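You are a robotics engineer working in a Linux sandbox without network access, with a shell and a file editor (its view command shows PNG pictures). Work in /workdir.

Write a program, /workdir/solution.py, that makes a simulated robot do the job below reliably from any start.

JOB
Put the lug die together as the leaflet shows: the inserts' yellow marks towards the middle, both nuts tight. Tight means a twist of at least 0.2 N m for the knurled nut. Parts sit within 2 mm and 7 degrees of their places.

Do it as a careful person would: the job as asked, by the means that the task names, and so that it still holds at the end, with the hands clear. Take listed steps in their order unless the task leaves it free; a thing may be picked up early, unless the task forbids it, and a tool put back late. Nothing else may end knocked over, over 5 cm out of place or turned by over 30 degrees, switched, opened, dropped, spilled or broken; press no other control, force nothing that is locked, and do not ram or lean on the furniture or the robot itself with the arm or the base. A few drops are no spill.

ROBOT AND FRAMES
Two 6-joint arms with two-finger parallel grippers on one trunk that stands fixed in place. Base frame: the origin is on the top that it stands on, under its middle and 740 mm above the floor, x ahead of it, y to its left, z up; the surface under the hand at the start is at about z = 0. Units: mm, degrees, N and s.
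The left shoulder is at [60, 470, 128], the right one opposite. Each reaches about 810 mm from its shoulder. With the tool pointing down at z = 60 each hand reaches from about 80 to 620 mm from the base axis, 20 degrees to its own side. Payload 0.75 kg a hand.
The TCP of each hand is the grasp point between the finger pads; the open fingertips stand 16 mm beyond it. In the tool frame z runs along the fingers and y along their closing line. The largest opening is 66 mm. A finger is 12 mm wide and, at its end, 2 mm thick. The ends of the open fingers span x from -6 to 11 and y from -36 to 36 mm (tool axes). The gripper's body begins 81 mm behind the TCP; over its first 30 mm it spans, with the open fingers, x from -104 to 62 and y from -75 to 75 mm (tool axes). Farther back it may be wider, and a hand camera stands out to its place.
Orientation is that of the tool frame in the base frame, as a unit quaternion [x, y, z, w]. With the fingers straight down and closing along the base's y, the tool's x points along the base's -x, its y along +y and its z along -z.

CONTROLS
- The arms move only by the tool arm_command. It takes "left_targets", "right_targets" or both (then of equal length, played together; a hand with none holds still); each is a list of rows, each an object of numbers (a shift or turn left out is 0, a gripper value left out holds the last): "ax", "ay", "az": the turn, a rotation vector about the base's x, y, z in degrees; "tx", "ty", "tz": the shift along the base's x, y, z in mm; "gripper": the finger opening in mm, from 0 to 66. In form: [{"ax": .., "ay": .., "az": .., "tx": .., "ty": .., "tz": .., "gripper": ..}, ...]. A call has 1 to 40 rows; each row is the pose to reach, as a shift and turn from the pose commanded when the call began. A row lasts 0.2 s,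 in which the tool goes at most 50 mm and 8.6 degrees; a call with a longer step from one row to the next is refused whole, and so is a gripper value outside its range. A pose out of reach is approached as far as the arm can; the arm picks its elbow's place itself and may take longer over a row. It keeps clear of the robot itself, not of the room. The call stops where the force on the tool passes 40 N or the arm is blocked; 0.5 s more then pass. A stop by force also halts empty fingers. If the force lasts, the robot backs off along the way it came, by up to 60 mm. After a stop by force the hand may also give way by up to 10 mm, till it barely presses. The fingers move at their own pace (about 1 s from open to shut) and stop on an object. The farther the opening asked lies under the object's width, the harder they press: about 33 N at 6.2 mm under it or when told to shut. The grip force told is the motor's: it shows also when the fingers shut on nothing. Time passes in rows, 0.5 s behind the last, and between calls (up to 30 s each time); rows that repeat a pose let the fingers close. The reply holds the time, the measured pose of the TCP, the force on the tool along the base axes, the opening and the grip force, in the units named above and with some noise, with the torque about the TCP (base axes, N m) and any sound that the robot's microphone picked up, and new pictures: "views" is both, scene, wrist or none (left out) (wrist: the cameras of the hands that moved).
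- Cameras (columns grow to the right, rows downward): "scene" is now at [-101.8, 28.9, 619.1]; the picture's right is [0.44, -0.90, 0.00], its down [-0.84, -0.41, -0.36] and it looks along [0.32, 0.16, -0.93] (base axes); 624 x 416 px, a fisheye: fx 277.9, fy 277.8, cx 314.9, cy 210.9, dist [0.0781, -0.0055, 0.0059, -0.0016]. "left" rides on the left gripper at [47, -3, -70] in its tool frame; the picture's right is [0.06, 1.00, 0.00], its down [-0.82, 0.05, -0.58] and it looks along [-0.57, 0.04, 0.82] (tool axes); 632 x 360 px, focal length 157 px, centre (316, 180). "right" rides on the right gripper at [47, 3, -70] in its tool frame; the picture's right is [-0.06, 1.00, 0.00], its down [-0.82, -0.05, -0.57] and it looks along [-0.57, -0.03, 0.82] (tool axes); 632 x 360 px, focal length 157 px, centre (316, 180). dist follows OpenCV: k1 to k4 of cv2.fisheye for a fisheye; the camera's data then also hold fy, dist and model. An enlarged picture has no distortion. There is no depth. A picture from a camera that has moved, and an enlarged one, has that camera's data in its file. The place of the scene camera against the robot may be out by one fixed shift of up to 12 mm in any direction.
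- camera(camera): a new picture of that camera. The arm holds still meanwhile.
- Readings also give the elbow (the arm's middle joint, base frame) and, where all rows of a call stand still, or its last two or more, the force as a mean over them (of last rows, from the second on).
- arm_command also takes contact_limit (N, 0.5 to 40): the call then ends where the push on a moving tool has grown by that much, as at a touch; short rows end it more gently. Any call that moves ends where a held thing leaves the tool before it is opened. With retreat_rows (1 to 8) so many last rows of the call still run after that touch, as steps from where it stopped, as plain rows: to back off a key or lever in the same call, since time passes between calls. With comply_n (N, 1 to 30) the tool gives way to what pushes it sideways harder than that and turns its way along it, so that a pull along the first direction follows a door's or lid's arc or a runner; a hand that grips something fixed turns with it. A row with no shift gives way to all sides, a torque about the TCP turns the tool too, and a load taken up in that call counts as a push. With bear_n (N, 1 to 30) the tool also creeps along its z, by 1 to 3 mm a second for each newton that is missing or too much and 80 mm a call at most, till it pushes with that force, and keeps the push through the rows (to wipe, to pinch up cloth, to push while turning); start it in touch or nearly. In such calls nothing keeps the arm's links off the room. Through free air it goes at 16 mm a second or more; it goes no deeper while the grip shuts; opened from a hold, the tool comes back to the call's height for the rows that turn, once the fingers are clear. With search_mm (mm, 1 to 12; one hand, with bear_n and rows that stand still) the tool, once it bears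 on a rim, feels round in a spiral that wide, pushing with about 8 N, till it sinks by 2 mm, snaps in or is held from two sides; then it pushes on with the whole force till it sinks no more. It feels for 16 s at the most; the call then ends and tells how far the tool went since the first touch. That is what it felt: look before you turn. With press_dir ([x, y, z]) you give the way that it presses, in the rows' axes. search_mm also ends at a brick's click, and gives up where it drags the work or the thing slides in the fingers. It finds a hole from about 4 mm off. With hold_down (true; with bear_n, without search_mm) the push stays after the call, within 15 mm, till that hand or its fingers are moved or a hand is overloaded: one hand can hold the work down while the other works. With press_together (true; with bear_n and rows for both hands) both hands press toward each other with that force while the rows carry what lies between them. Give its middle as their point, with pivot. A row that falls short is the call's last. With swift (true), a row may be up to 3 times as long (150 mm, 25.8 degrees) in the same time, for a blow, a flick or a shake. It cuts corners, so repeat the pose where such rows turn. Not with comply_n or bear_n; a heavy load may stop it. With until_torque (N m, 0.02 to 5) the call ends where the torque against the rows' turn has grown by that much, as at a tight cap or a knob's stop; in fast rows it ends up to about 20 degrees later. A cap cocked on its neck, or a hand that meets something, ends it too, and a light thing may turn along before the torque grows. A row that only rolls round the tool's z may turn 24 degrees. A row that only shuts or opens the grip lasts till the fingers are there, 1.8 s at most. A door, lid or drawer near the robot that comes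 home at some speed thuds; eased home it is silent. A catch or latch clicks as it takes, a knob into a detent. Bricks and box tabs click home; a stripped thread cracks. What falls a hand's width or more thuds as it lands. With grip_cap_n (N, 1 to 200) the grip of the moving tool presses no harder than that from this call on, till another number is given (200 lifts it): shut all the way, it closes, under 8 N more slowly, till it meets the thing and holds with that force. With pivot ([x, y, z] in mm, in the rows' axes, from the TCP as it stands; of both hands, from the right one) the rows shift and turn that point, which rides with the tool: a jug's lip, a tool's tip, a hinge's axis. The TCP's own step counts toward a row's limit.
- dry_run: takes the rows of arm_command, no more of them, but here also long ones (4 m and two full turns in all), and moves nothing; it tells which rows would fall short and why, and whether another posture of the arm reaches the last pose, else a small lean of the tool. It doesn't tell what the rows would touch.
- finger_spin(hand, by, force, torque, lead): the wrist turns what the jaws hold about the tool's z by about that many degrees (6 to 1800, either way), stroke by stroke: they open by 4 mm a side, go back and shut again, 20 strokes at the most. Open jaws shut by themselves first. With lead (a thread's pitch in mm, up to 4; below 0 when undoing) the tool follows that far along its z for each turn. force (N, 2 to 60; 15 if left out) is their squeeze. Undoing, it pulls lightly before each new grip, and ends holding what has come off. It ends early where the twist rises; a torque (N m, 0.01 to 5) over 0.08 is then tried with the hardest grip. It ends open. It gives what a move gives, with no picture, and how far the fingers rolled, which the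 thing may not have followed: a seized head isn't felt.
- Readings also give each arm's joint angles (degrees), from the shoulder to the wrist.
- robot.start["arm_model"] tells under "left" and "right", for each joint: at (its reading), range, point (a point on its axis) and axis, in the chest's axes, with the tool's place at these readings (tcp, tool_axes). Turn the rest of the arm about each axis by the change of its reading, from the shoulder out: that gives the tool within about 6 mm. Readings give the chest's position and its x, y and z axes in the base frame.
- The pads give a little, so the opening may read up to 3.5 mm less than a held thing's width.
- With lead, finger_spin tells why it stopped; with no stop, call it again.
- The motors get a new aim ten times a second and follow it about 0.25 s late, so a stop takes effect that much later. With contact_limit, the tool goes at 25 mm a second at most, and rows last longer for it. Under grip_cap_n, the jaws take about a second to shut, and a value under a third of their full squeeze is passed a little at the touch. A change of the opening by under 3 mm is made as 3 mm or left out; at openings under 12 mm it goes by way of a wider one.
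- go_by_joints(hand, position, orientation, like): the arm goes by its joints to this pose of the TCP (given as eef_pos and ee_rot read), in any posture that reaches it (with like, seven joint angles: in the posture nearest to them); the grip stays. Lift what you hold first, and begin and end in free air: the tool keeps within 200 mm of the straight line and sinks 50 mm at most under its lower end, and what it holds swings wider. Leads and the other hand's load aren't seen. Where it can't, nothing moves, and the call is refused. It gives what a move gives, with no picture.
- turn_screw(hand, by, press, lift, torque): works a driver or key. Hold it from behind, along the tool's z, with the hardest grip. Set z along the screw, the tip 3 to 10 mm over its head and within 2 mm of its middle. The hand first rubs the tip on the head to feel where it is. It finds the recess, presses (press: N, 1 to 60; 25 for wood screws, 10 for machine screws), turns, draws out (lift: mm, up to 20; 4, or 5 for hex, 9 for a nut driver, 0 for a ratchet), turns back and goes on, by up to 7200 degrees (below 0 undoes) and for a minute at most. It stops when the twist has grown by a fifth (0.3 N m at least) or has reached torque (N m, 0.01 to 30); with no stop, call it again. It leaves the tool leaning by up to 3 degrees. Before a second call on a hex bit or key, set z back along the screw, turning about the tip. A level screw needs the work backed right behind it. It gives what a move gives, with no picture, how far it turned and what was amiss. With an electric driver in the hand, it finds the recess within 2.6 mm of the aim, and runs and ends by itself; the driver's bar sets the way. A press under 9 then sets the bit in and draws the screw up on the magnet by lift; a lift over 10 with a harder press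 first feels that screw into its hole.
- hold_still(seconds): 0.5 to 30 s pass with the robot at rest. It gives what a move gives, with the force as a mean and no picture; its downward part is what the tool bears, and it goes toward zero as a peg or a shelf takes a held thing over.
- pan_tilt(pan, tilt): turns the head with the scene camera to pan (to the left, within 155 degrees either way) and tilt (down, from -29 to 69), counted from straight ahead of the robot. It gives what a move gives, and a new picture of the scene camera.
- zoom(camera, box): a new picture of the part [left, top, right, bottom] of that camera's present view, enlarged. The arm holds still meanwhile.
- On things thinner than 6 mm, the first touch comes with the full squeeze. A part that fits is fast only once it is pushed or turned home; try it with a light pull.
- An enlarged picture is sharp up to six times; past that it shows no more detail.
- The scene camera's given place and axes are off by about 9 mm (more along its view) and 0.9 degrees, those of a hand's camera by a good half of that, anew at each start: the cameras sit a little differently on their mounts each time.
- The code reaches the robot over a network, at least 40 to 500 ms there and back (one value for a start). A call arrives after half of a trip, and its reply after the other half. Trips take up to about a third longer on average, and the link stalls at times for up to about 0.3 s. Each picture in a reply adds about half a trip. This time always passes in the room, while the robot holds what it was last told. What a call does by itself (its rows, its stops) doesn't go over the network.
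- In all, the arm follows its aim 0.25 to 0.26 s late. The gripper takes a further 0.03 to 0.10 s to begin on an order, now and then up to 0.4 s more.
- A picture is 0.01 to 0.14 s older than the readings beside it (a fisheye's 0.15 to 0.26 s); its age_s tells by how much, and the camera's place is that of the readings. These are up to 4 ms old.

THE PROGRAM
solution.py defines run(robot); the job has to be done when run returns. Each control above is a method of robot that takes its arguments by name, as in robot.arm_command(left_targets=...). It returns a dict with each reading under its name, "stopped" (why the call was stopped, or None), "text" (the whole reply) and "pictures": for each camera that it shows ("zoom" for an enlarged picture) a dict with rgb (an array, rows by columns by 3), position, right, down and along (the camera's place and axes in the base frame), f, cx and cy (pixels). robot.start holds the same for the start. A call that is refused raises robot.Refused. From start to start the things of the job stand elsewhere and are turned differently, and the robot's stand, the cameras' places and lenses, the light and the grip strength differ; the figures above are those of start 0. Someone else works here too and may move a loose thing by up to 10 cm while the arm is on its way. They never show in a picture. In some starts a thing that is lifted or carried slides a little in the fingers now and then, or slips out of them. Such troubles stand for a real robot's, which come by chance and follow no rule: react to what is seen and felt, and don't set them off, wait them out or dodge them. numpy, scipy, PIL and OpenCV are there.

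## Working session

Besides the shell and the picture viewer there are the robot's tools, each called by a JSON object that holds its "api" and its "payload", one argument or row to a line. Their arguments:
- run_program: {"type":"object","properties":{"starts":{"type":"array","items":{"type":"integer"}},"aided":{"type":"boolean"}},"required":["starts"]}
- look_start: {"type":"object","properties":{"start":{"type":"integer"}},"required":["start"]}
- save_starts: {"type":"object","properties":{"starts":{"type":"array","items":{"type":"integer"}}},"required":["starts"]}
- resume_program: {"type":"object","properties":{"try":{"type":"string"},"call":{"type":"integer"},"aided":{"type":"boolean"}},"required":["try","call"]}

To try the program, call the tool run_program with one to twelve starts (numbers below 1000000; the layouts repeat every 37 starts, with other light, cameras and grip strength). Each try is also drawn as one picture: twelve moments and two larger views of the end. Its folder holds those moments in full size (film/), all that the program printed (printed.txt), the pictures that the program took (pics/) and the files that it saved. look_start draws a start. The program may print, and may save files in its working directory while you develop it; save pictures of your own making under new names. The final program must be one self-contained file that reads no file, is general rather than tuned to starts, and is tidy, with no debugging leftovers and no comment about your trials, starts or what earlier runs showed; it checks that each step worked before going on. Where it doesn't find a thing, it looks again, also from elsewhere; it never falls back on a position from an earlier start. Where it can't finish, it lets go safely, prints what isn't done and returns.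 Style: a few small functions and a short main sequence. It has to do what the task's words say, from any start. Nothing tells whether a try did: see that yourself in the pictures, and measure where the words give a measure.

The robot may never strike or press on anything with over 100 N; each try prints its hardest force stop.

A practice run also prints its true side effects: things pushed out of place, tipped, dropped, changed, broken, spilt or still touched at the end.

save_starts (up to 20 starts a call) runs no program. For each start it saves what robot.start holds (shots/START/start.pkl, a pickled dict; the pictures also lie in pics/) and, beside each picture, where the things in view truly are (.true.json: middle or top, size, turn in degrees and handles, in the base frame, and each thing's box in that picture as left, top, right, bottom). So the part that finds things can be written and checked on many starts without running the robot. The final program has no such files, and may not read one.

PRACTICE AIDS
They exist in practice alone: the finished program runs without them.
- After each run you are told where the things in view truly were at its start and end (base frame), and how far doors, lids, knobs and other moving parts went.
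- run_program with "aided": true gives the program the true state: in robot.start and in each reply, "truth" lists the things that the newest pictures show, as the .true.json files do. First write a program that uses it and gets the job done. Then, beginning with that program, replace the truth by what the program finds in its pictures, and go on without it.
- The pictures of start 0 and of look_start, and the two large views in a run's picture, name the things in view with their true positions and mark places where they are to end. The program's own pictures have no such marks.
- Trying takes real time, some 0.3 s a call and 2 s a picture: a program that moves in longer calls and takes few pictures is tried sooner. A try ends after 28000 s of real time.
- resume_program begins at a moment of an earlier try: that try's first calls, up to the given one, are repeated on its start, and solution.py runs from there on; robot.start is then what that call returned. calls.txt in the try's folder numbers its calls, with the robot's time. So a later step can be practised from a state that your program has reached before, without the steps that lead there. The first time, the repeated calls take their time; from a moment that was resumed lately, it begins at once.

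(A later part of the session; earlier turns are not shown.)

```bash
cd /workdir && cat src/d_arm.py src/b_parts.py
```

```text
# ---------------------------------------------------------------- an arm

JOINTS = [0, 1, 3, 4, 5, 6]
PLAY = np.array([.09, .85, .33, .06, .14, .08])   # how far a joint's aim must lead before the joint slides
SAG = np.array([0, -1.5, -.38, 0, 0, 0])          # aim less reading, at rest
ERROR_DOUBT = np.array([3] * 6 + [4] * 3 + [.6] * 3 + [8, 8, .5])
ROW = ('tx', 'ty', 'tz', 'ax', 'ay', 'az')
CRUISE = 115                                      # height that clears everything on the mat
EASY, STRAINED = 13.5, 14.1                       # N m on the shoulder; beyond them it can't lift


class Arm:
    """Kinematics with fitted errors (joint offsets, camera mount, foot), and moves that allow for friction."""

    def __init__(self, robot, side):
        self.robot, self.side, self.sign = robot, side, 1 if side == 'left' else -1
        model, chest = robot.start['arm_model'][side], np.array(robot.start['chest position'])
        self.zero, self.limits, self.axes = (np.array(model[key])[JOINTS] for key in ('at', 'range', 'axis'))
        self.axes /= norm(self.axes, axis=1, keepdims=True)
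        self.pivots = np.array(model['point'])[JOINTS] + chest
        self.home = frame(model['tcp'] + chest, Rotation.from_matrix(np.array(model['tool_axes']).T).as_rotvec(degrees=True))
        self.error, self.load, self.q = np.zeros(15), None, self.zero
        self.read(robot.start)
        self.mount = inv(self.links(self.q)[-1]) @ camera_pose(robot.start['pictures'][side])

    def links(self, q):
        """The motion of each link from the model's posture, and last the tool's pose as it is read."""
        out = [np.eye(4)]
        for axis, pivot, angle in zip(self.axes, self.pivots, q - self.zero):
            turn = frame(turn=axis * angle)
            turn[:3, 3] = pivot - turn[:3, :3] @ pivot
            out.append(out[-1] @ turn)
        return out[1:] + [out[-1] @ self.home]

    def solve(self, pose, q):
        for _ in range(25):
            *links, tool = self.links(q)
            axes = np.array([link[:3, :3] @ axis for link, axis in zip(links, self.axes)])
            levers = tool[:3, 3] - [apply(link, pivot) for link, pivot in zip(links, self.pivots)]
            step = np.linalg.solve(np.r_[np.radians(np.cross(axes, levers)).T, axes.T], between(tool, pose))
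            q = q + step * min(1, 25 / (np.abs(step).max() + 1e-9))
            if np.abs(step).max() < .02:
                return q
        raise Trouble('a pose is out of reach')

    def tool(self, q=None, error=None):
        """The true pose of the tool at these joint readings."""
        q, error = self.q if q is None else q, self.error if error is None else error
        return frame(error[12:]) @ self.links(q + error[:6])[-1]

    def eye(self, q, error=None):
        error = self.error if error is None else error
        return self.tool(q, error) @ self.mount @ twist(error[6:12])

    def stretch(self, pose):
        """From the shoulder to the wrist."""
        return apply(pose, (0, 0, -200)) - self.error[12:] - self.pivots[1]

    def joints(self, pose, near=None):
        """The readings at which the tool truly has this pose."""
        if near is None:
            x, y, _ = self.stretch(pose)
            bearing, yaw = np.degrees(np.arctan2([y, -pose[0, 1]], [x, pose[1, 1]]))
            near = np.array([-self.sign * bearing, 15, 80, 0, 85, self.sign * ((yaw - bearing + 180) % 360 - 180)])
        return self.solve(frame(-self.error[12:]) @ pose, near + self.error[:6]) - self.error[:6]

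    def elbow_room(self, q):
        """How much farther the back of the upper arm may lean towards the left wall."""
        bearing, lean = np.radians(q[:2] * (-self.sign, 1))
        return LEFT_WALL - 36 - self.pivots[1, 1] - 300 * np.sin(lean) * np.sin(bearing)

    def strain(self, q, mass):
        """The torque that the arm's weight and a load put on the shoulder."""
        *links, tool = self.links(q + self.error[:6])
        elbow, wrist, hand = (np.array([apply(links[1], self.pivots[2]), *apply(tool, [(0, 0, -200), (PAD, 0, 11)])])
                              - self.pivots[1])[:, :2]
        return .00981 * (.95 * elbow + 1.3 * wrist + (.45 + mass) * hand) @ wrist / norm(wrist)

    def slack(self, pose):
        """By how much the pose is within reach and the joints' ranges; negative if it is not."""
        spare = 601 - norm(self.stretch(pose))
        if spare < 0:
            return spare
        try:
            q = self.joints(pose)
        except Trouble:
            return -1
        return min(spare, (q - self.limits[:, 0]).min() - 7, (self.limits[:, 1] - q).min() - 7, q[4] - 15, self.elbow_room(q))

    def body(self, gap=None):
        """The hand with what it holds, in the tool frame."""
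        hand = PALM + fingers(self.gap if gap is None else gap)
        return hand + self.load[0].kind.shape.moved(self.load[1]) if self.load else hand

    @property
    def mass(self):
        return self.load[0].kind.mass if self.load else 0

    def read(self, reply):
        turn = Rotation.from_quat(reply[self.side + '_ee_rot']).as_rotvec(degrees=True)
        self.q = self.solve(frame(reply[self.side + '_eef_pos'], turn), np.array(reply[self.side + '_joint angles'])[JOINTS])
        self.gap, self.aim = reply[self.side + '_finger_gap'], self.q + SAG
        self.torque, self.upthrust = abs(reply[self.side + '_torque'][2]), reply[self.side + '_wrist_force'][2]

    def grips(self, part):
        return abs(self.gap + .8 - part.kind.width) < 2.7

    def send(self, aims, touching=False, **row):
        """Plays joint aims. A touching move keeps its shortfall as a push; a free one counts it as sag."""
        while aims:
            start = self.links(self.aim)[-1]
            steps = [between(start, self.links(aim)[-1]) for aim in aims[:40]]
            count = next((k for k, step in enumerate(steps) if norm(step[3:]) > 110), len(steps))
            rows = [dict(zip(ROW, step.tolist()), **row) for step in steps[:count]]
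            reply = self.robot.arm_command(**{self.side + '_targets': rows})
            self.read(reply)
            if reply['stopped']:
                self.aim = self.q
                raise Trouble(f"the {self.side} arm was stopped: {reply['stopped']}")
            if touching or aims[count:]:
                self.aim = aims[count - 1]
            aims = aims[count:]

    def follow(self, path, touching=False, **row):
        """Moves through joint postures, leading each joint by its play and relaxing it at the end."""
        aims, last = [self.aim], self.q
        for q in path:
            aim = q + SAG + PLAY * np.clip((q - last) / .05, -1, 1)
            change = between(self.links(aims[-1])[-1], self.links(aim)[-1])
            swing = max(norm(change[:3]) / 36, norm(change[3:]) / 7, np.abs(aim - aims[-1]).max() / 7.5,
                        np.abs(aim - aims[-1])[:3].max() / (2.2 if self.load else 3.5))
            aims += list(np.linspace(aims[-1], aim, int(swing) + 2)[1:])
            last = q
        self.send(aims[1:] + [aims[-1], last + SAG], touching, **row)

    def straight(self, start, end, q):
        change = between(start, end)
        path = [q]
        for share in np.linspace(0, 1, int(norm(change[:3]) / 15) + 2)[1:]:
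            path.append(self.joints(shifted(start, change * share), path[-1]))
        return path[1:]

    def move(self, goal, touching=False, **row):
        self.follow(self.straight(self.tool(), goal, self.q), touching, **row)

    def nudge(self, *steps):
        """Shifts and turns the aim a little, with no allowance for friction."""
        start = self.tool(self.aim)
        self.send([self.joints(shifted(start, np.r_[step, 0, 0, 0][:6]), self.aim) for step in (*steps, steps[-1])], True)

    def miss(self, goal):
        """Where the load, or the fingertips, are against the goal."""
        point = self.load[1][:3, 3] if self.load else (PAD, 0, TIP)
        return apply(self.tool(), point) - apply(goal, point)

    def pressing(self, usual=0):
        """How much harder the hand bears down than in a free descent, whose usual reading may be given."""
        return self.upthrust - np.clip(usual, *np.array([4, 7]) - 9.81 * self.mass)

    def sink(self, goal, floor=0, gates=(0,)):
        """Steers down to floor mm over the goal, slowly through the gates, or until held up; gives the height."""
        asked, trail, touches = 0, [], 0
        while True:
            *off, height = self.miss(goal)
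            trail.append((asked, height, self.upthrust))
            stall = asked - min(then for then, was, _ in trail if was - height < 1)
            pressing = self.pressing(np.median(trail, 0)[2]) if asked else 0
            touches = touches + 1 if pressing > 4.5 else 0
            if height < floor + .5 or touches > 1 or pressing > 10 or stall > 13:
                return height
            over = next((height - gate for gate in gates if height - gate > -2), 99)
            step = min(max(1, min(over / 2.2, height - floor)), 8 if height > gates[0] else 4)
            if touches or 0 < over < 4 and norm(off) > .65:
                step = .4
            turn = between(self.tool(), goal)[3:]
            aside = -.55 * beyond(np.array(off), .5 * (over == 99))
            self.nudge(np.r_[aside, -step, .5 * beyond(turn[:2], .8), .5 * beyond(turn[2:], .2)])
            asked += step

    def rub(self, radius):
        """Leads the load to and fro in a rosette, pressing lightly, so that it drops into its holes."""
        phase = np.linspace(0, np.pi, 37)[1:]
        swing, ease = radius * np.sin(8 * phase), max(0, self.pressing()) / 2.2
        self.nudge(*np.c_[swing * np.cos(phase), swing * np.sin(phase), ease + 0 * phase,
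                          0 * phase, 0 * phase, np.sin(5 * phase)])

    def grip(self, gap):
        aim = self.aim
        self.send([aim] * 3, True, gripper=float(gap))

    def roll(self, end, pace=23, **limit):
        """Turns the last joint alone to this angle; tells whether the turn was stopped."""
        turn = self.links(self.aim)[5][:3, :3] @ self.axes[5] * (end - self.q[5])
        shares = np.linspace(0, 1, int(norm(turn) / pace) + 2)[1:]
        rows = [dict(zip(ROW[3:], (turn * share).tolist())) for share in [*shares, 1]]
        aim, reply = self.aim, self.robot.arm_command(**{self.side + '_targets': rows}, **limit)
        self.read(reply)
        if not reply['stopped']:
            self.aim[:5] = aim[:5]
        return reply['stopped']

    def drawn_in(self, pose, reach, strain=np.inf):
        """The pose, shifted towards or away from the shoulder as far as reach, strain and the wall demand."""
        x, y, z = self.stretch(pose)
        outward = np.array([x, y, 0]) / np.hypot(x, y)
        pose = frame(outward * min(0, np.sqrt(reach ** 2 - z ** 2) - np.hypot(x, y))) @ pose
        while self.strain(self.joints(pose), self.mass) > strain:
            pose = frame(outward * -5) @ pose
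        while self.elbow_room(self.joints(pose)) < 0:
            pose = frame(outward * 5) @ pose
        return pose

    def lift(self, height):
        self.move(self.drawn_in(raised(self.tool(), height), 600))

    def aloft(self, pose):
        lowest = apply(pose, self.load[1][:3, 3] if self.load else (0, 0, TIP))[2]
        return self.drawn_in(raised(pose, max(0, CRUISE - lowest)), 555 if self.load else 585, EASY)

    def heave(self):
        """Lifts a load that is too far out for the shoulder: by the elbow first, then tucked in under the wrist."""
        start, path, bend, tuck = self.tool(), [self.q], 0, 0
        while path[-1][4] < 112:
            if bend < 30 and norm(self.stretch(self.tool(path[-1]))) < 592:
                bend += 3
            elif bend and self.strain(path[-1], self.mass) > STRAINED:
                tuck += 4
            else:
                break
            up = self.tool(self.q - (0, 0, bend, 0, 0, 0))
            wrist = apply(up, (0, 0, -200))
            path.append(self.joints(frame(wrist, between(up, start)[3:] * (1 + tuck / bend)) @ frame(-wrist) @ up, path[-1]))
        self.follow(path[1:] + [path[-1] - (0, 7, 0, 0, 0, 0), self.joints(self.aloft(start))])

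    def travel(self, goal, fixtures, **row):
        """Up, across and down to the goal; across by way of an open place if the fixtures are in the way."""
        self.move(self.aloft(self.tool()))
        start, end = self.q, self.joints(self.aloft(goal))
        hub = self.joints(at(260, 220 * self.sign, 170) @ DOWN)[:5]

        def path(*stops):
            postures = np.vstack([np.linspace(a, b, 9)[1:] for a, b in zip([start, *stops], stops)])
            return [self.joints(self.aloft(self.tool(q)), q) for q in postures]

        def room(postures):
            return min(8, *(self.body(66).distance(apply(inv(self.tool(q)), fixtures)) for q in postures))

        route = path(end)
        if room(route) < 8:
            route = max(route, path(np.r_[hub, start[5]], np.r_[hub, end[5]], end), key=room)
        self.follow(route, **row)
        self.move(goal)

    def sight(self, q):
        """What the camera would show at these readings, with the hand and its load in the way."""
        blockers = [(fingers(self.gap, .6), self.tool(q))]
        if self.load:
            blockers.append((self.load[0].kind.shape, self.tool(q) @ self.load[1]))
        return View(self.robot.start['pictures'][self.side], self.eye(q), blockers)

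    def look(self, points, margin):
        """A picture enlarged to the points and a margin in mm round them."""
        sight = self.sight(self.q)
        pixels = sight.project(points)
        size = np.array(sight.rgb.shape[1::-1])
        pad = margin * sight.f / np.median(apply(inv(sight.pose), points)[:, 2])
        low, high = np.clip(pixels.min(0) - pad, 0, size), np.clip(pixels.max(0) + pad, 0, size)
        half = size / 2 * np.clip(((high - low) / size).max(), 1 / 6, 1)
        middle = np.clip((low + high) / 2, half, size - half)
        box = np.r_[middle - half, middle + half].round().astype(int).tolist()
        picture = self.robot.zoom(camera=self.side, box=box)['pictures']['zoom']
        return View(picture, sight.pose, sight.blockers)

    def misfit(self, error, sightings, pose):
        """How far the error model is from explaining (readings, pose in the camera) of one thing."""
        offs = [untwist(inv(pose) @ self.eye(q, error) @ seen) / (.25, .25, .35, .15, .15, .1) for q, seen in sightings]
        return np.r_[np.ravel(offs), error / ERROR_DOUBT]

    def learn(self, sightings, pose):
        self.error = least_squares(self.misfit, self.error, args=(sightings, pose), loss='soft_l1', f_scale=2).x

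    def insight(self, q):
        """What a sighting from this posture tells about the errors, as an information matrix."""
        sightings = [(q, frame((0, 0, 190)))]
        pose = self.eye(q) @ sightings[0][1]
        slope = np.array([self.misfit(self.error + d * .01, sightings, pose)[:6] * 100 for d in np.eye(15)])
        return slope @ slope.T


# ---------------------------------------------------------------- the parts

BOTH = (1, -1)
PIN_PLACES = [(26.5 * i, 13 * j) for i, j in product(BOTH, BOTH)]
BASE_TOP, POCKET = 17.0, 7.0
GREY, DARK, BRASS, BLUE = (.33, 1.1), (.2, .75), (1.3, 9), (-9, -.18)
ROUND, HALF_TURN, ONE_WAY = range(0, 360, 15), (0, 180), (0,)


@dataclass
class Kind:
    shape: Shape
    turns: tuple          # turns about z that leave it the same
    face: tuple = None    # length, width and height of the face by which it is found on the mat
    tone: tuple = None    # that face's range of log red/blue, counted from the mat's
    count: int = 1
    width: float = 0      # between the fingers
    tips: float = 0       # height of the fingertips over its underside when held
    mass: float = 0       # kg


def base_shape():
    uprights = [(s * x, s * y, top, r, tip) for s in BOTH for x, y, top, r, tip in
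                ((63, 0, 86, 3.95, 3.1), (40.5, 0, 51, 2.9, 2.2), (63, 18, 25.5, 2.4, 1.45))]
    return plate(180, 85, BASE_TOP, *[ring(x, y, top, tip) for x, y, top, _, tip in uprights],
                 rods=[(x, y, BASE_TOP, top - 1.2, r, r) for x, y, top, r, _ in uprights])


def holder_shape():
    edges = [cuboid(150, 54, 14), loop(corners(14, 86, 43)), *[ring(63 * s, 0, 14, 4.4) for s in BOTH],
             *[ring(x, y, POCKET, 2.7) for x, y in PIN_PLACES]]
    return Shape(edges, [slab(150, 54, POCKET), block(43, 75, -27, 27, 0, 14), block(-75, -43, -27, 27, 0, 14),
                         block(-75, 75, 21.5, 27, 0, 14), block(-75, 75, -27, -21.5, 0, 14)])


def insert_shape():
    edges = [cuboid(31.65, 40.65, 16), ring(0, 13, 16, 2.6), ring(0, -13, 13, 2.6), ring(0, 4.4, 13, 2.85),
             loop(corners(16, 12, 29.6, 0, -3.8)), loop(corners(16, 6.2, 12.4, 11.8, 9.3), 1)]
    return Shape(edges, [slab(32, 41, 13), block(6, 16, -20.5, 20.5, 0, 16), block(-16, -6, -20.5, 20.5, 0, 16)])


KINDS = {
    'die base': Kind(base_shape(), HALF_TURN, (180, 85, BASE_TOP), GREY),
    'pin stand': Kind(plate(135, 75, 14, *[ring(-49.5 + 33 * i, 20, 14, 4.6) for i in range(4)],
                            *[ring(-49.5 + 33 * i, -20, 14, 2.9) for i in range(2)], ring(35, -20, 14, 4.5)),
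                      ONE_WAY, (135, 75, 14), GREY),
    'holder plate': Kind(holder_shape(), HALF_TURN, (150, 54, 14), GREY, 1, 54, 2, .67),
    'ejector plate': Kind(plate(99.75, 49.75, 10, *[ring(40.5 * s, 0, 10, 3.3) for s in BOTH],
                                *[ring(x, y, 10, 4.4) for x, y in PIN_PLACES]),
                          HALF_TURN, (100, 50, 10), BRASS, 1, 50, 1.5, .4),
    'washer rest': Kind(plate(100, 40, 4.7, rods=[(25 * s, 0, 4.7, 14, 5, 5) for s in BOTH]),
                        HALF_TURN, (100, 40, 4), GREY),
    'insert': Kind(insert_shape(), ONE_WAY, (32, 41, 16), (.33, 9), 2, 41, 9, .15),
    'rail': Kind(plate(21.45, 55.45, 34, ring(0, 0, 34, 4.4), *[ring(0, 18 * s, 34, 2.9) for s in BOTH]),
                 HALF_TURN, (22, 56, 34), DARK, 2, 56, 16, .3),
    'runner block': Kind(plate(19.75, 40.75, 16, ring(0, 0, 16, 4.4)), HALF_TURN, (20, 41, 16), BRASS, 1, 41, 9, .1),
    'nut': Kind(turned((0, 12, 8, 8), (12, 22, 13.6, 13.6), rings=[(22, 13.85), (22, 4.3), (12, 13.85)]),
                ROUND, (27, 27, 22), BRASS, 2, 27, 11),
    'spring': Kind(turned((1, 22, 6, 6), rings=[(22.5, 6.1), (22.5, 3.6), (1, 6.1)]),
                   ROUND, (12, 12, 20), BLUE, 2, 12, 14.5),
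    'sprue cone': Kind(turned(rings=[(30.6, 2)]), ROUND, (4, 4, 30), (.3, 1.1), 1, 12, 11),
    'ejector pin': Kind(turned((0, 3, 4, 4), (3, 50, 2, 2), rings=[(3, 4), (0, 4), (51, 1.35)]), ROUND, width=4, tips=24),
    'core pin': Kind(turned((1, 5, 2.3, 2.3), (18, 23, 2.3, 2.3), rings=[(24, 1.7), (.8, 2.3)]), ROUND, width=5, tips=15),
    'washer': Kind(turned((0, 2, 8.95, 8.95), rings=[(2, 8.95), (2, 4.5)]), ROUND, width=17.5, tips=-4),
}
STOCK = {
    'pin stand': [('ejector pin', at(-49.5 + 33 * i, 20, 6)) for i in range(4)]
    + [('core pin', at(-49.5 + 33 * i, -20, 5)) for i in range(2)],
    'washer rest': [('washer', at(25 * s, 0, 14)) for s in BOTH],
}
LEAFLET = Shape([line((.51 * z, -210, z), (.51 * z, 210, z), 8) for z in range(0, 266, 12)])
LEAFLET_RIM = Shape([loop([(0, -210, 0), (0, 210, 0), (135, 210, 265), (135, -210, 265)], 4)])
POLE_FOOT = Shape([ring(6, 0, 4, 53.5)])
POLE = POLE_FOOT + Shape([ring(6, 0, 45, 50), *[ring(6 - .2 * z, 0, z, 28) for z in range(50, 400, 12)]])
ARM_FOOT = Shape([ring(0, 0, 0, 112), ring(0, 0, 20, 112), *[ring(0, 0, z, 80)[::3] for z in range(30, 190, 15)]])
WALL = Shape([line((0, -600, z), (0, 600, z), 20) for z in range(60, 330, 20)])
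LEFT_WALL, BEHIND_LEAFLET = 572, 195  # the bench stands in a corner
ROBOT = [POLE, *[ARM_FOOT.moved(at(60, 470 * s)) for s in BOTH]]


class Thing:
    """A part on the mat, or in a host, in whose frame its place is then given."""

    def __init__(self, name, place, host=None):
        self.name, self.kind, self.place, self.host = name, KINDS[name], place, host
        self.guests = [Thing(guest, pose, self) for guest, pose in STOCK.get(name, ())]

    @property
    def pose(self):
        return self.host.pose @ self.place if self.host else self.place

    @property
    def shape(self):
        return sum((guest.kind.shape.moved(guest.place) for guest in self.guests), self.kind.shape)
```

```bash
cd /workdir && cat src/z_dev.py mk.sh ed.py && cat ny.py nw.py nz.py
```

```text
# ================================================================ development hooks
import os, pickle, sys, time, traceback, json
np.set_printoptions(precision=2, suppress=True, linewidth=200)
class Rec:
    def __init__(s, robot):
        s.r, s.start, s.Refused, s.n, s.log, s.last, s.real = robot, robot.start, robot.Refused, 0, [], {}, 0
    def __getattr__(s, name):
        f = getattr(s.r, name)
        def g(**k):
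            t = time.time(); o = f(**k); s.n += 1; s.real += time.time() - t; s.last.update(o)
            if 'sound' in o.get('text', '') or o.get('stopped') and 'search_mm' not in k:
                P('  !!', name, o.get('stopped'), [l for l in o['text'].split('\n') if 'sound' in l])
            if 'truth' in o and o.get('pictures'): s.truth = o['truth']
            if s.n % 50 == 0: pickle.dump(s.log, open('log.pkl', 'wb'))
            s.log.append((s.n, name, k, {a: b for a, b in o.items() if a not in ('pictures', 'text')}))
            return o
        return g
R = None; NF = [0]; TAG = ['']
def P(*a):
    with open('dev.txt', 'a') as f: print(f'[{R.n}]', *a, file=f)
def draw(view, items):
    im = view.rgb[..., ::-1].copy()
    for k, (shape, T) in enumerate(items):
        for p in view.visible(shape, T)[1]: cv2.circle(im, tuple(np.round(p * 8).astype(int).tolist()), 4, [(255, 0, 255), (0, 255, 0)][k], -1, cv2.LINE_AA, 3)
    return im
_fit = View.fit; HOLD = []
def fit(s, shape, prior, sigma, reach=0, yaws=(0,)):
    pose, met = _fit(s, shape, prior, sigma, reach, yaws)
    if s.rgb.shape[0] < 400:
        who = sys._getframe(1).f_code.co_name
        if who == 'check_hold':
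            HOLD.append((met, s, shape, prior, sigma, pose)); return pose, met
        NF[0] += 1; name = f'fits/{R.n:04d}_{NF[0]:03d}_{who}'
        os.makedirs('fits', exist_ok=True); cv2.imwrite(name + '.jpg', draw(s, [(shape, pose)]))
        if who != 'find': P(f'  fit {NF[0]} {who} met {met:.2f} n {len(s.visible(shape, pose)[0])} f {s.f:.0f}', untwist(inv(prior) @ pose))
        pickle.dump((R.n, s.f, s.centre, s.pose, [(b.__dict__, p) for b, p in s.blockers], shape.__dict__, prior, sigma, reach, yaws, pose, met), open(name + '.pkl', 'wb'))
        cv2.imwrite(f'fits/{R.n:04d}.png', s.rgb[..., ::-1])
    return pose, met
View.fit = fit
def wrap(owner, name, after=None, before=None):
    f = getattr(owner, name) if owner else globals()[name]
    def g(*a, **k):
        n = R.n
        if before: before(*a, **k)
        o = f(*a, **k)
        if after: after(o, R.n - n, *a, **k)
        return o
    setattr(owner, name, g) if owner else globals().__setitem__(name, g)
def miss(arm, goal): return np.r_[arm.miss(goal), between(goal, arm.tool())[3:]]
GOAL = [None]; TRAIL = []
def sink_before(arm, goal, *a): GOAL[0] = goal; TRAIL.clear()
def sink_after(o, n, arm, goal, floor=0, gates=(0,)):
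    gate = gates[0]
    near = [m for m in TRAIL if abs(m[2] - gate) < 2.2]
    P(f'  sink {o:.2f} in {n}', miss(arm, goal), 'F', R.last[arm.side + '_wrist_force'], 'gate', ' '.join('%.1f@%.1f' % (norm(m[:2]), m[2] - gate) for m in near) if arm.load else '')
wrap(Arm, 'sink', sink_after, sink_before)
wrap(Arm, 'nudge', lambda o, n, arm, *a: GOAL[0] is not None and TRAIL.append(arm.miss(GOAL[0])))
wrap(Arm, 'heave', lambda o, n, arm: P('  heave', arm.q), lambda arm: P('  heave from', arm.q, arm.strain(arm.q, arm.mass)))
wrap(Arm, 'rub', lambda o, n, arm, r: P(f'  rub {r}', miss(arm, GOAL[0]), 'F', R.last[arm.side + '_wrist_force']))
wrap(Cell, 'put_down', None, lambda *a: P('PUTDOWN'))
wrap(Arm, 'grip', lambda o, n, arm, gap: P('  grip', gap, '->', arm.gap))
wrap(Arm, 'learn', lambda o, n, arm, s, p: len(s) > 7 and P('  learn', arm.error, 'rms %.2f' % arm.misfit(arm.error, s, p)[:-15].std()))
wrap(Cell, 'pick', None, lambda c, arm, part, grasp, source: P('PICK', arm.side, part.name, untwist(source)[[0, 1, 5]], 'lean %.0f' % np.degrees(np.arcsin(grasp[0, 2])), 'q', arm.joints(source @ grasp).round(), 'st %.0f' % norm(arm.stretch(source @ grasp))))
wrap(Cell, 'put_in', None, lambda c, arm, seat, turn: P('PUT', seat.name, seat.place[:3, 3], 'turn %.0f' % untwist(turn)[5]))
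wrap(Cell, 'survey', lambda o, n, c: P('SURVEY', len(c.things), [(t.name[:3], *untwist(t.pose)[[0, 1, 5]].round().astype(int).tolist()) for t in c.things]))
def held_note(o, n, cell, arm):
    met, s, shape, prior, sigma, pose = HOLD[0]; got = arm.tool() @ arm.load[1]
    best = max(HOLD, key=lambda h: h[0]); chosen = min(HOLD, key=lambda h: norm(h[5] - got)); NF[0] += 1; name = f'fits/{R.n:04d}_{NF[0]:03d}_hold'
    P(f'  hold {NF[0]} met {met:.2f} best {best[0]:.2f}', 'SLID' if chosen is not HOLD[0] else '', untwist(inv(prior) @ got), 'gap', arm.gap)
    cv2.imwrite(name + '.jpg', draw(s, [(shape, got)])); cv2.imwrite(f'fits/{R.n:04d}.png', s.rgb[..., ::-1])
    pickle.dump((R.n, s.f, s.centre, s.pose, [(b.__dict__, p) for b, p in s.blockers], shape.__dict__, prior, sigma, 0, (0,), got, met), open(name + '.pkl', 'wb'))
    HOLD.clear()
wrap(Cell, 'check_hold', held_note)
wrap(Arm, 'roll', lambda o, n, arm, *a, **k: P('  roll %.0f T %.2f' % (arm.q[5], arm.torque), apply(arm.tool(), (0, 0, TIP))))
wrap(None, 'wring', lambda o, n, arm: P('  WRING %.2f in %d' % (o, n)))
wrap(Cell, 'shows_seated', lambda o, *a: o or P('NOT SEATED'), lambda *a: P('CHECK'))
wrap(Cell, 'recover', None, lambda *a: P('RECOVER'))
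def noisy(name):
    f = getattr(Cell, name)
    def g(*a):
        try: return f(*a)
        except Exception as e: P('TROUBLE', name, type(e).__name__, str(e)[:200], '' if isinstance(e, Trouble) else traceback.format_exc()[-600:]); raise
    setattr(Cell, name, g)
for name in ('fill', 'tighten', 'calibrate', 'recover', 'survey'): noisy(name)
_pt = photograph_table
def photograph_table(robot, pan):
    view = _pt(robot, pan); cv2.imwrite(f'map{R.n:04d}.png', view.rgb[..., ::-1]); pickle.dump((view.f, view.centre, view.pose), open(f'map{R.n:04d}.pkl', 'wb')); return view
def save(cell, seats, k):
    start = {a: b for a, b in cell.robot.start.items()}
    robot = cell.robot; cell.robot = None
    for a in cell.arms: a.robot = None
    import io
    class Pk(pickle.Pickler):
        def persistent_id(s, o):
            if isinstance(o, Kind): return ('kind', next(n for n in KINDS if KINDS[n] is o))
            if isinstance(o, type) and o.__name__ in ('Cell', 'Arm', 'Thing', 'Seat', 'Shape'): return ('cls', o.__name__)
    with open(f'state{k:02d}.pkl', 'wb') as f: Pk(f).dump((cell, seats, k, robot.start, R.n))
    cell.robot = robot
    for a in cell.arms: a.robot = robot
def restore(path):
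    class Up(pickle.Unpickler):
        def persistent_load(s, p): return KINDS[p[1]] if p[0] == 'kind' else globals()[p[1]]
    cell, seats, k, R.start, R.n = Up(open(path, 'rb')).load()
    cell.robot = R
    for a in cell.arms: a.robot = R
    for seat, new in zip(seats, leaflet_steps()): seat.ledges, seat.drop = new.ledges, new.drop
    return cell, seats, k
def run(robot):
    global R
    R = Rec(robot); t0 = time.time()
    try:
        if 'experiment' in globals(): experiment(R); pickle.dump(R.log, open('log.pkl', 'wb')); return
        if RESUME: cell, seats, first = restore(RESUME)
        else:
            cell, seats, first = Cell(R), leaflet_steps(), 0
            cell.attempt(cell.survey)
            for arm in cell.arms if LAST else (): cell.attempt(cell.calibrate, arm)
        steps = [(cell.fill, seat) for seat in seats] + [(cell.tighten, seat) for seat in seats[-2:]]
        for k in range(first, min(LAST, len(steps))):
            save(cell, seats, k); P(f'===== STEP {k} {steps[k][1].name} real {time.time() - t0:.0f} robot {R.real:.0f} sim {R.last.get("time_s")}')
            cell.attempt(*steps[k])
        save(cell, seats, LAST); P('end of steps'); cell.park()
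    except Exception:
        P(traceback.format_exc()[-700:]); print(traceback.format_exc()[-200:])
        with suppress(Exception): cell.attempt(cell.leave)
    pickle.dump(R.log, open('log.pkl', 'wb'))
#!/bin/bash
# usage: mk.sh LAST [RESUME_STATE]
cd /workdir; cat src/[a-e]_*.py src/z_dev.py > solution.py
echo "LAST = ${1:-99}" >> solution.py; echo "RESUME = '${2:+/workdir/runs/$2}'" >> solution.py
python3 -c "import ast;ast.parse(open('solution.py').read())" && wc -l solution.py
def rep(path, old, new, count=1):
    s = open(path).read()
    assert s.count(old) >= 1, (path, old)
    assert count != 1 or s.count(old) == 1, ('many', path, old)
    open(path, 'w').write(s.replace(old, new))
def sub(path, start, end, new):
    s = open(path).read(); a = s.index(start); b = s.index(end, a + 1) if end else len(s)
    open(path, 'w').write(s[:a] + new + s[b:])
A, B, C, D, E, Z = ['/workdir/src/' + n + '.py' for n in ('a_geometry', 'b_parts', 'c_vision', 'd_arm', 'e_job', 'z_dev')]
from tr import *
run,a,b=sys.argv[1],int(sys.argv[2]),int(sys.argv[3]); names=sys.argv[4:]
last=None; B=None
ev={}
for l in open(f'runs/{run}/dev.txt'):
    m=re.match(r'\[(\d+)\] +(sink \S+|rub \S+|hold|grip \S+|PUT.*?\]|PICK \w+ \w+|TROUBLE.*)',l)
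    if m: ev.setdefault(int(m[1]),[]).append(m[2][:40])
for n,nm,k,o in pickle.load(open(f'runs/{run}/log.pkl','rb')):
    th=things(o.get('truth',[]))
    for t in th:
        if t['name']=='die base': B=at(*t['centre'][:2],0,t['yaw'])
    if not a<=n<=b: continue
    P=[]
    for t in th:
        if any(x in t['name'] for x in names):
            p=apply(inv(B),t['centre'])
            if abs(p[0])<95 and abs(p[1])<45 and p[2]<100: P.append((t['name'].split()[-1][:3] if 'pin' in t['name'] else t['name'][:3],*p.round().astype(int).tolist(),int(t['tilt'])))
    P.sort()
    if n in ev and (P!=last or not ev[n][0].startswith(('rub','sink'))): print(n,*ev[n],' '.join('%s(%d,%d,%d t%d)'%p for p in P) if P!=last else ''); last=P
from tr import *
run,name=sys.argv[1],sys.argv[2]
last=None
for n,nm,k,o in pickle.load(open(f'runs/{run}/log.pkl','rb')):
    th=things(o.get('truth',[]))
    P=sorted((tuple(int(c) for c in t['centre']),int(t['tilt'])) for t in th if t['name']==name)
    if P and P!=last and int(sys.argv[3])<=n<=int(sys.argv[4]): print(n,P)
    if P: last=P
from tr import *
step,name=int(sys.argv[1]),sys.argv[2]
for run in sorted(os.path.basename(r) for p in sys.argv[3:] for r in glob.glob('runs/'+p)):
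    txt=open(f'runs/{run}/dev.txt').read()
    if f'STEP {step+1} ' not in txt: continue
    part=txt[txt.index(f'STEP {step} '):txt.index(f'STEP {step+1} ')]
    n=int(re.findall(r'\[(\d+)\] CHECK',part)[-1])+1
    T=truths(run); th=things(T[max(k for k in T if k<=n)])
    b=[t for m in sorted(T) if m<=n for t in things(T[m]) if t['name']=='die base'][-1]
    cell=load_state(f'runs/{run}/state{step+1:02d}.pkl')[0]
    yaw=b['yaw']; mine=untwist(cell.base.pose)[5]
    if abs((yaw-mine+180)%360-180)>90: yaw+=180
    B=at(*b['centre'][:2],0,yaw)
    p=[apply(inv(B),t['centre']).round(1) for t in th if t['name']==name and norm(apply(inv(B),t['centre'])[:2])<70]
    g=lambda pat:(re.findall(pat,part) or [''])[-1]
    a=part[:part.rindex('CHECK')]
    print(run[4:],g(r'PICK (\w)'),g(r'lean (\S+)'),'turn',g(r'turn (\S+)'),'true',*p,'| hold',g(r'hold \d+ (met.*\])'),'| guide',(re.findall(r'locate_guest met (\S+) n \d+ f \d+ (\[\s*\S+\s+\S+)',a) or [''])[-1],'| seen',g(r'locate_guest met (\S+) n \d+ f \d+ (\[\s*\S+\s+\S+\s+\S+)'))
```

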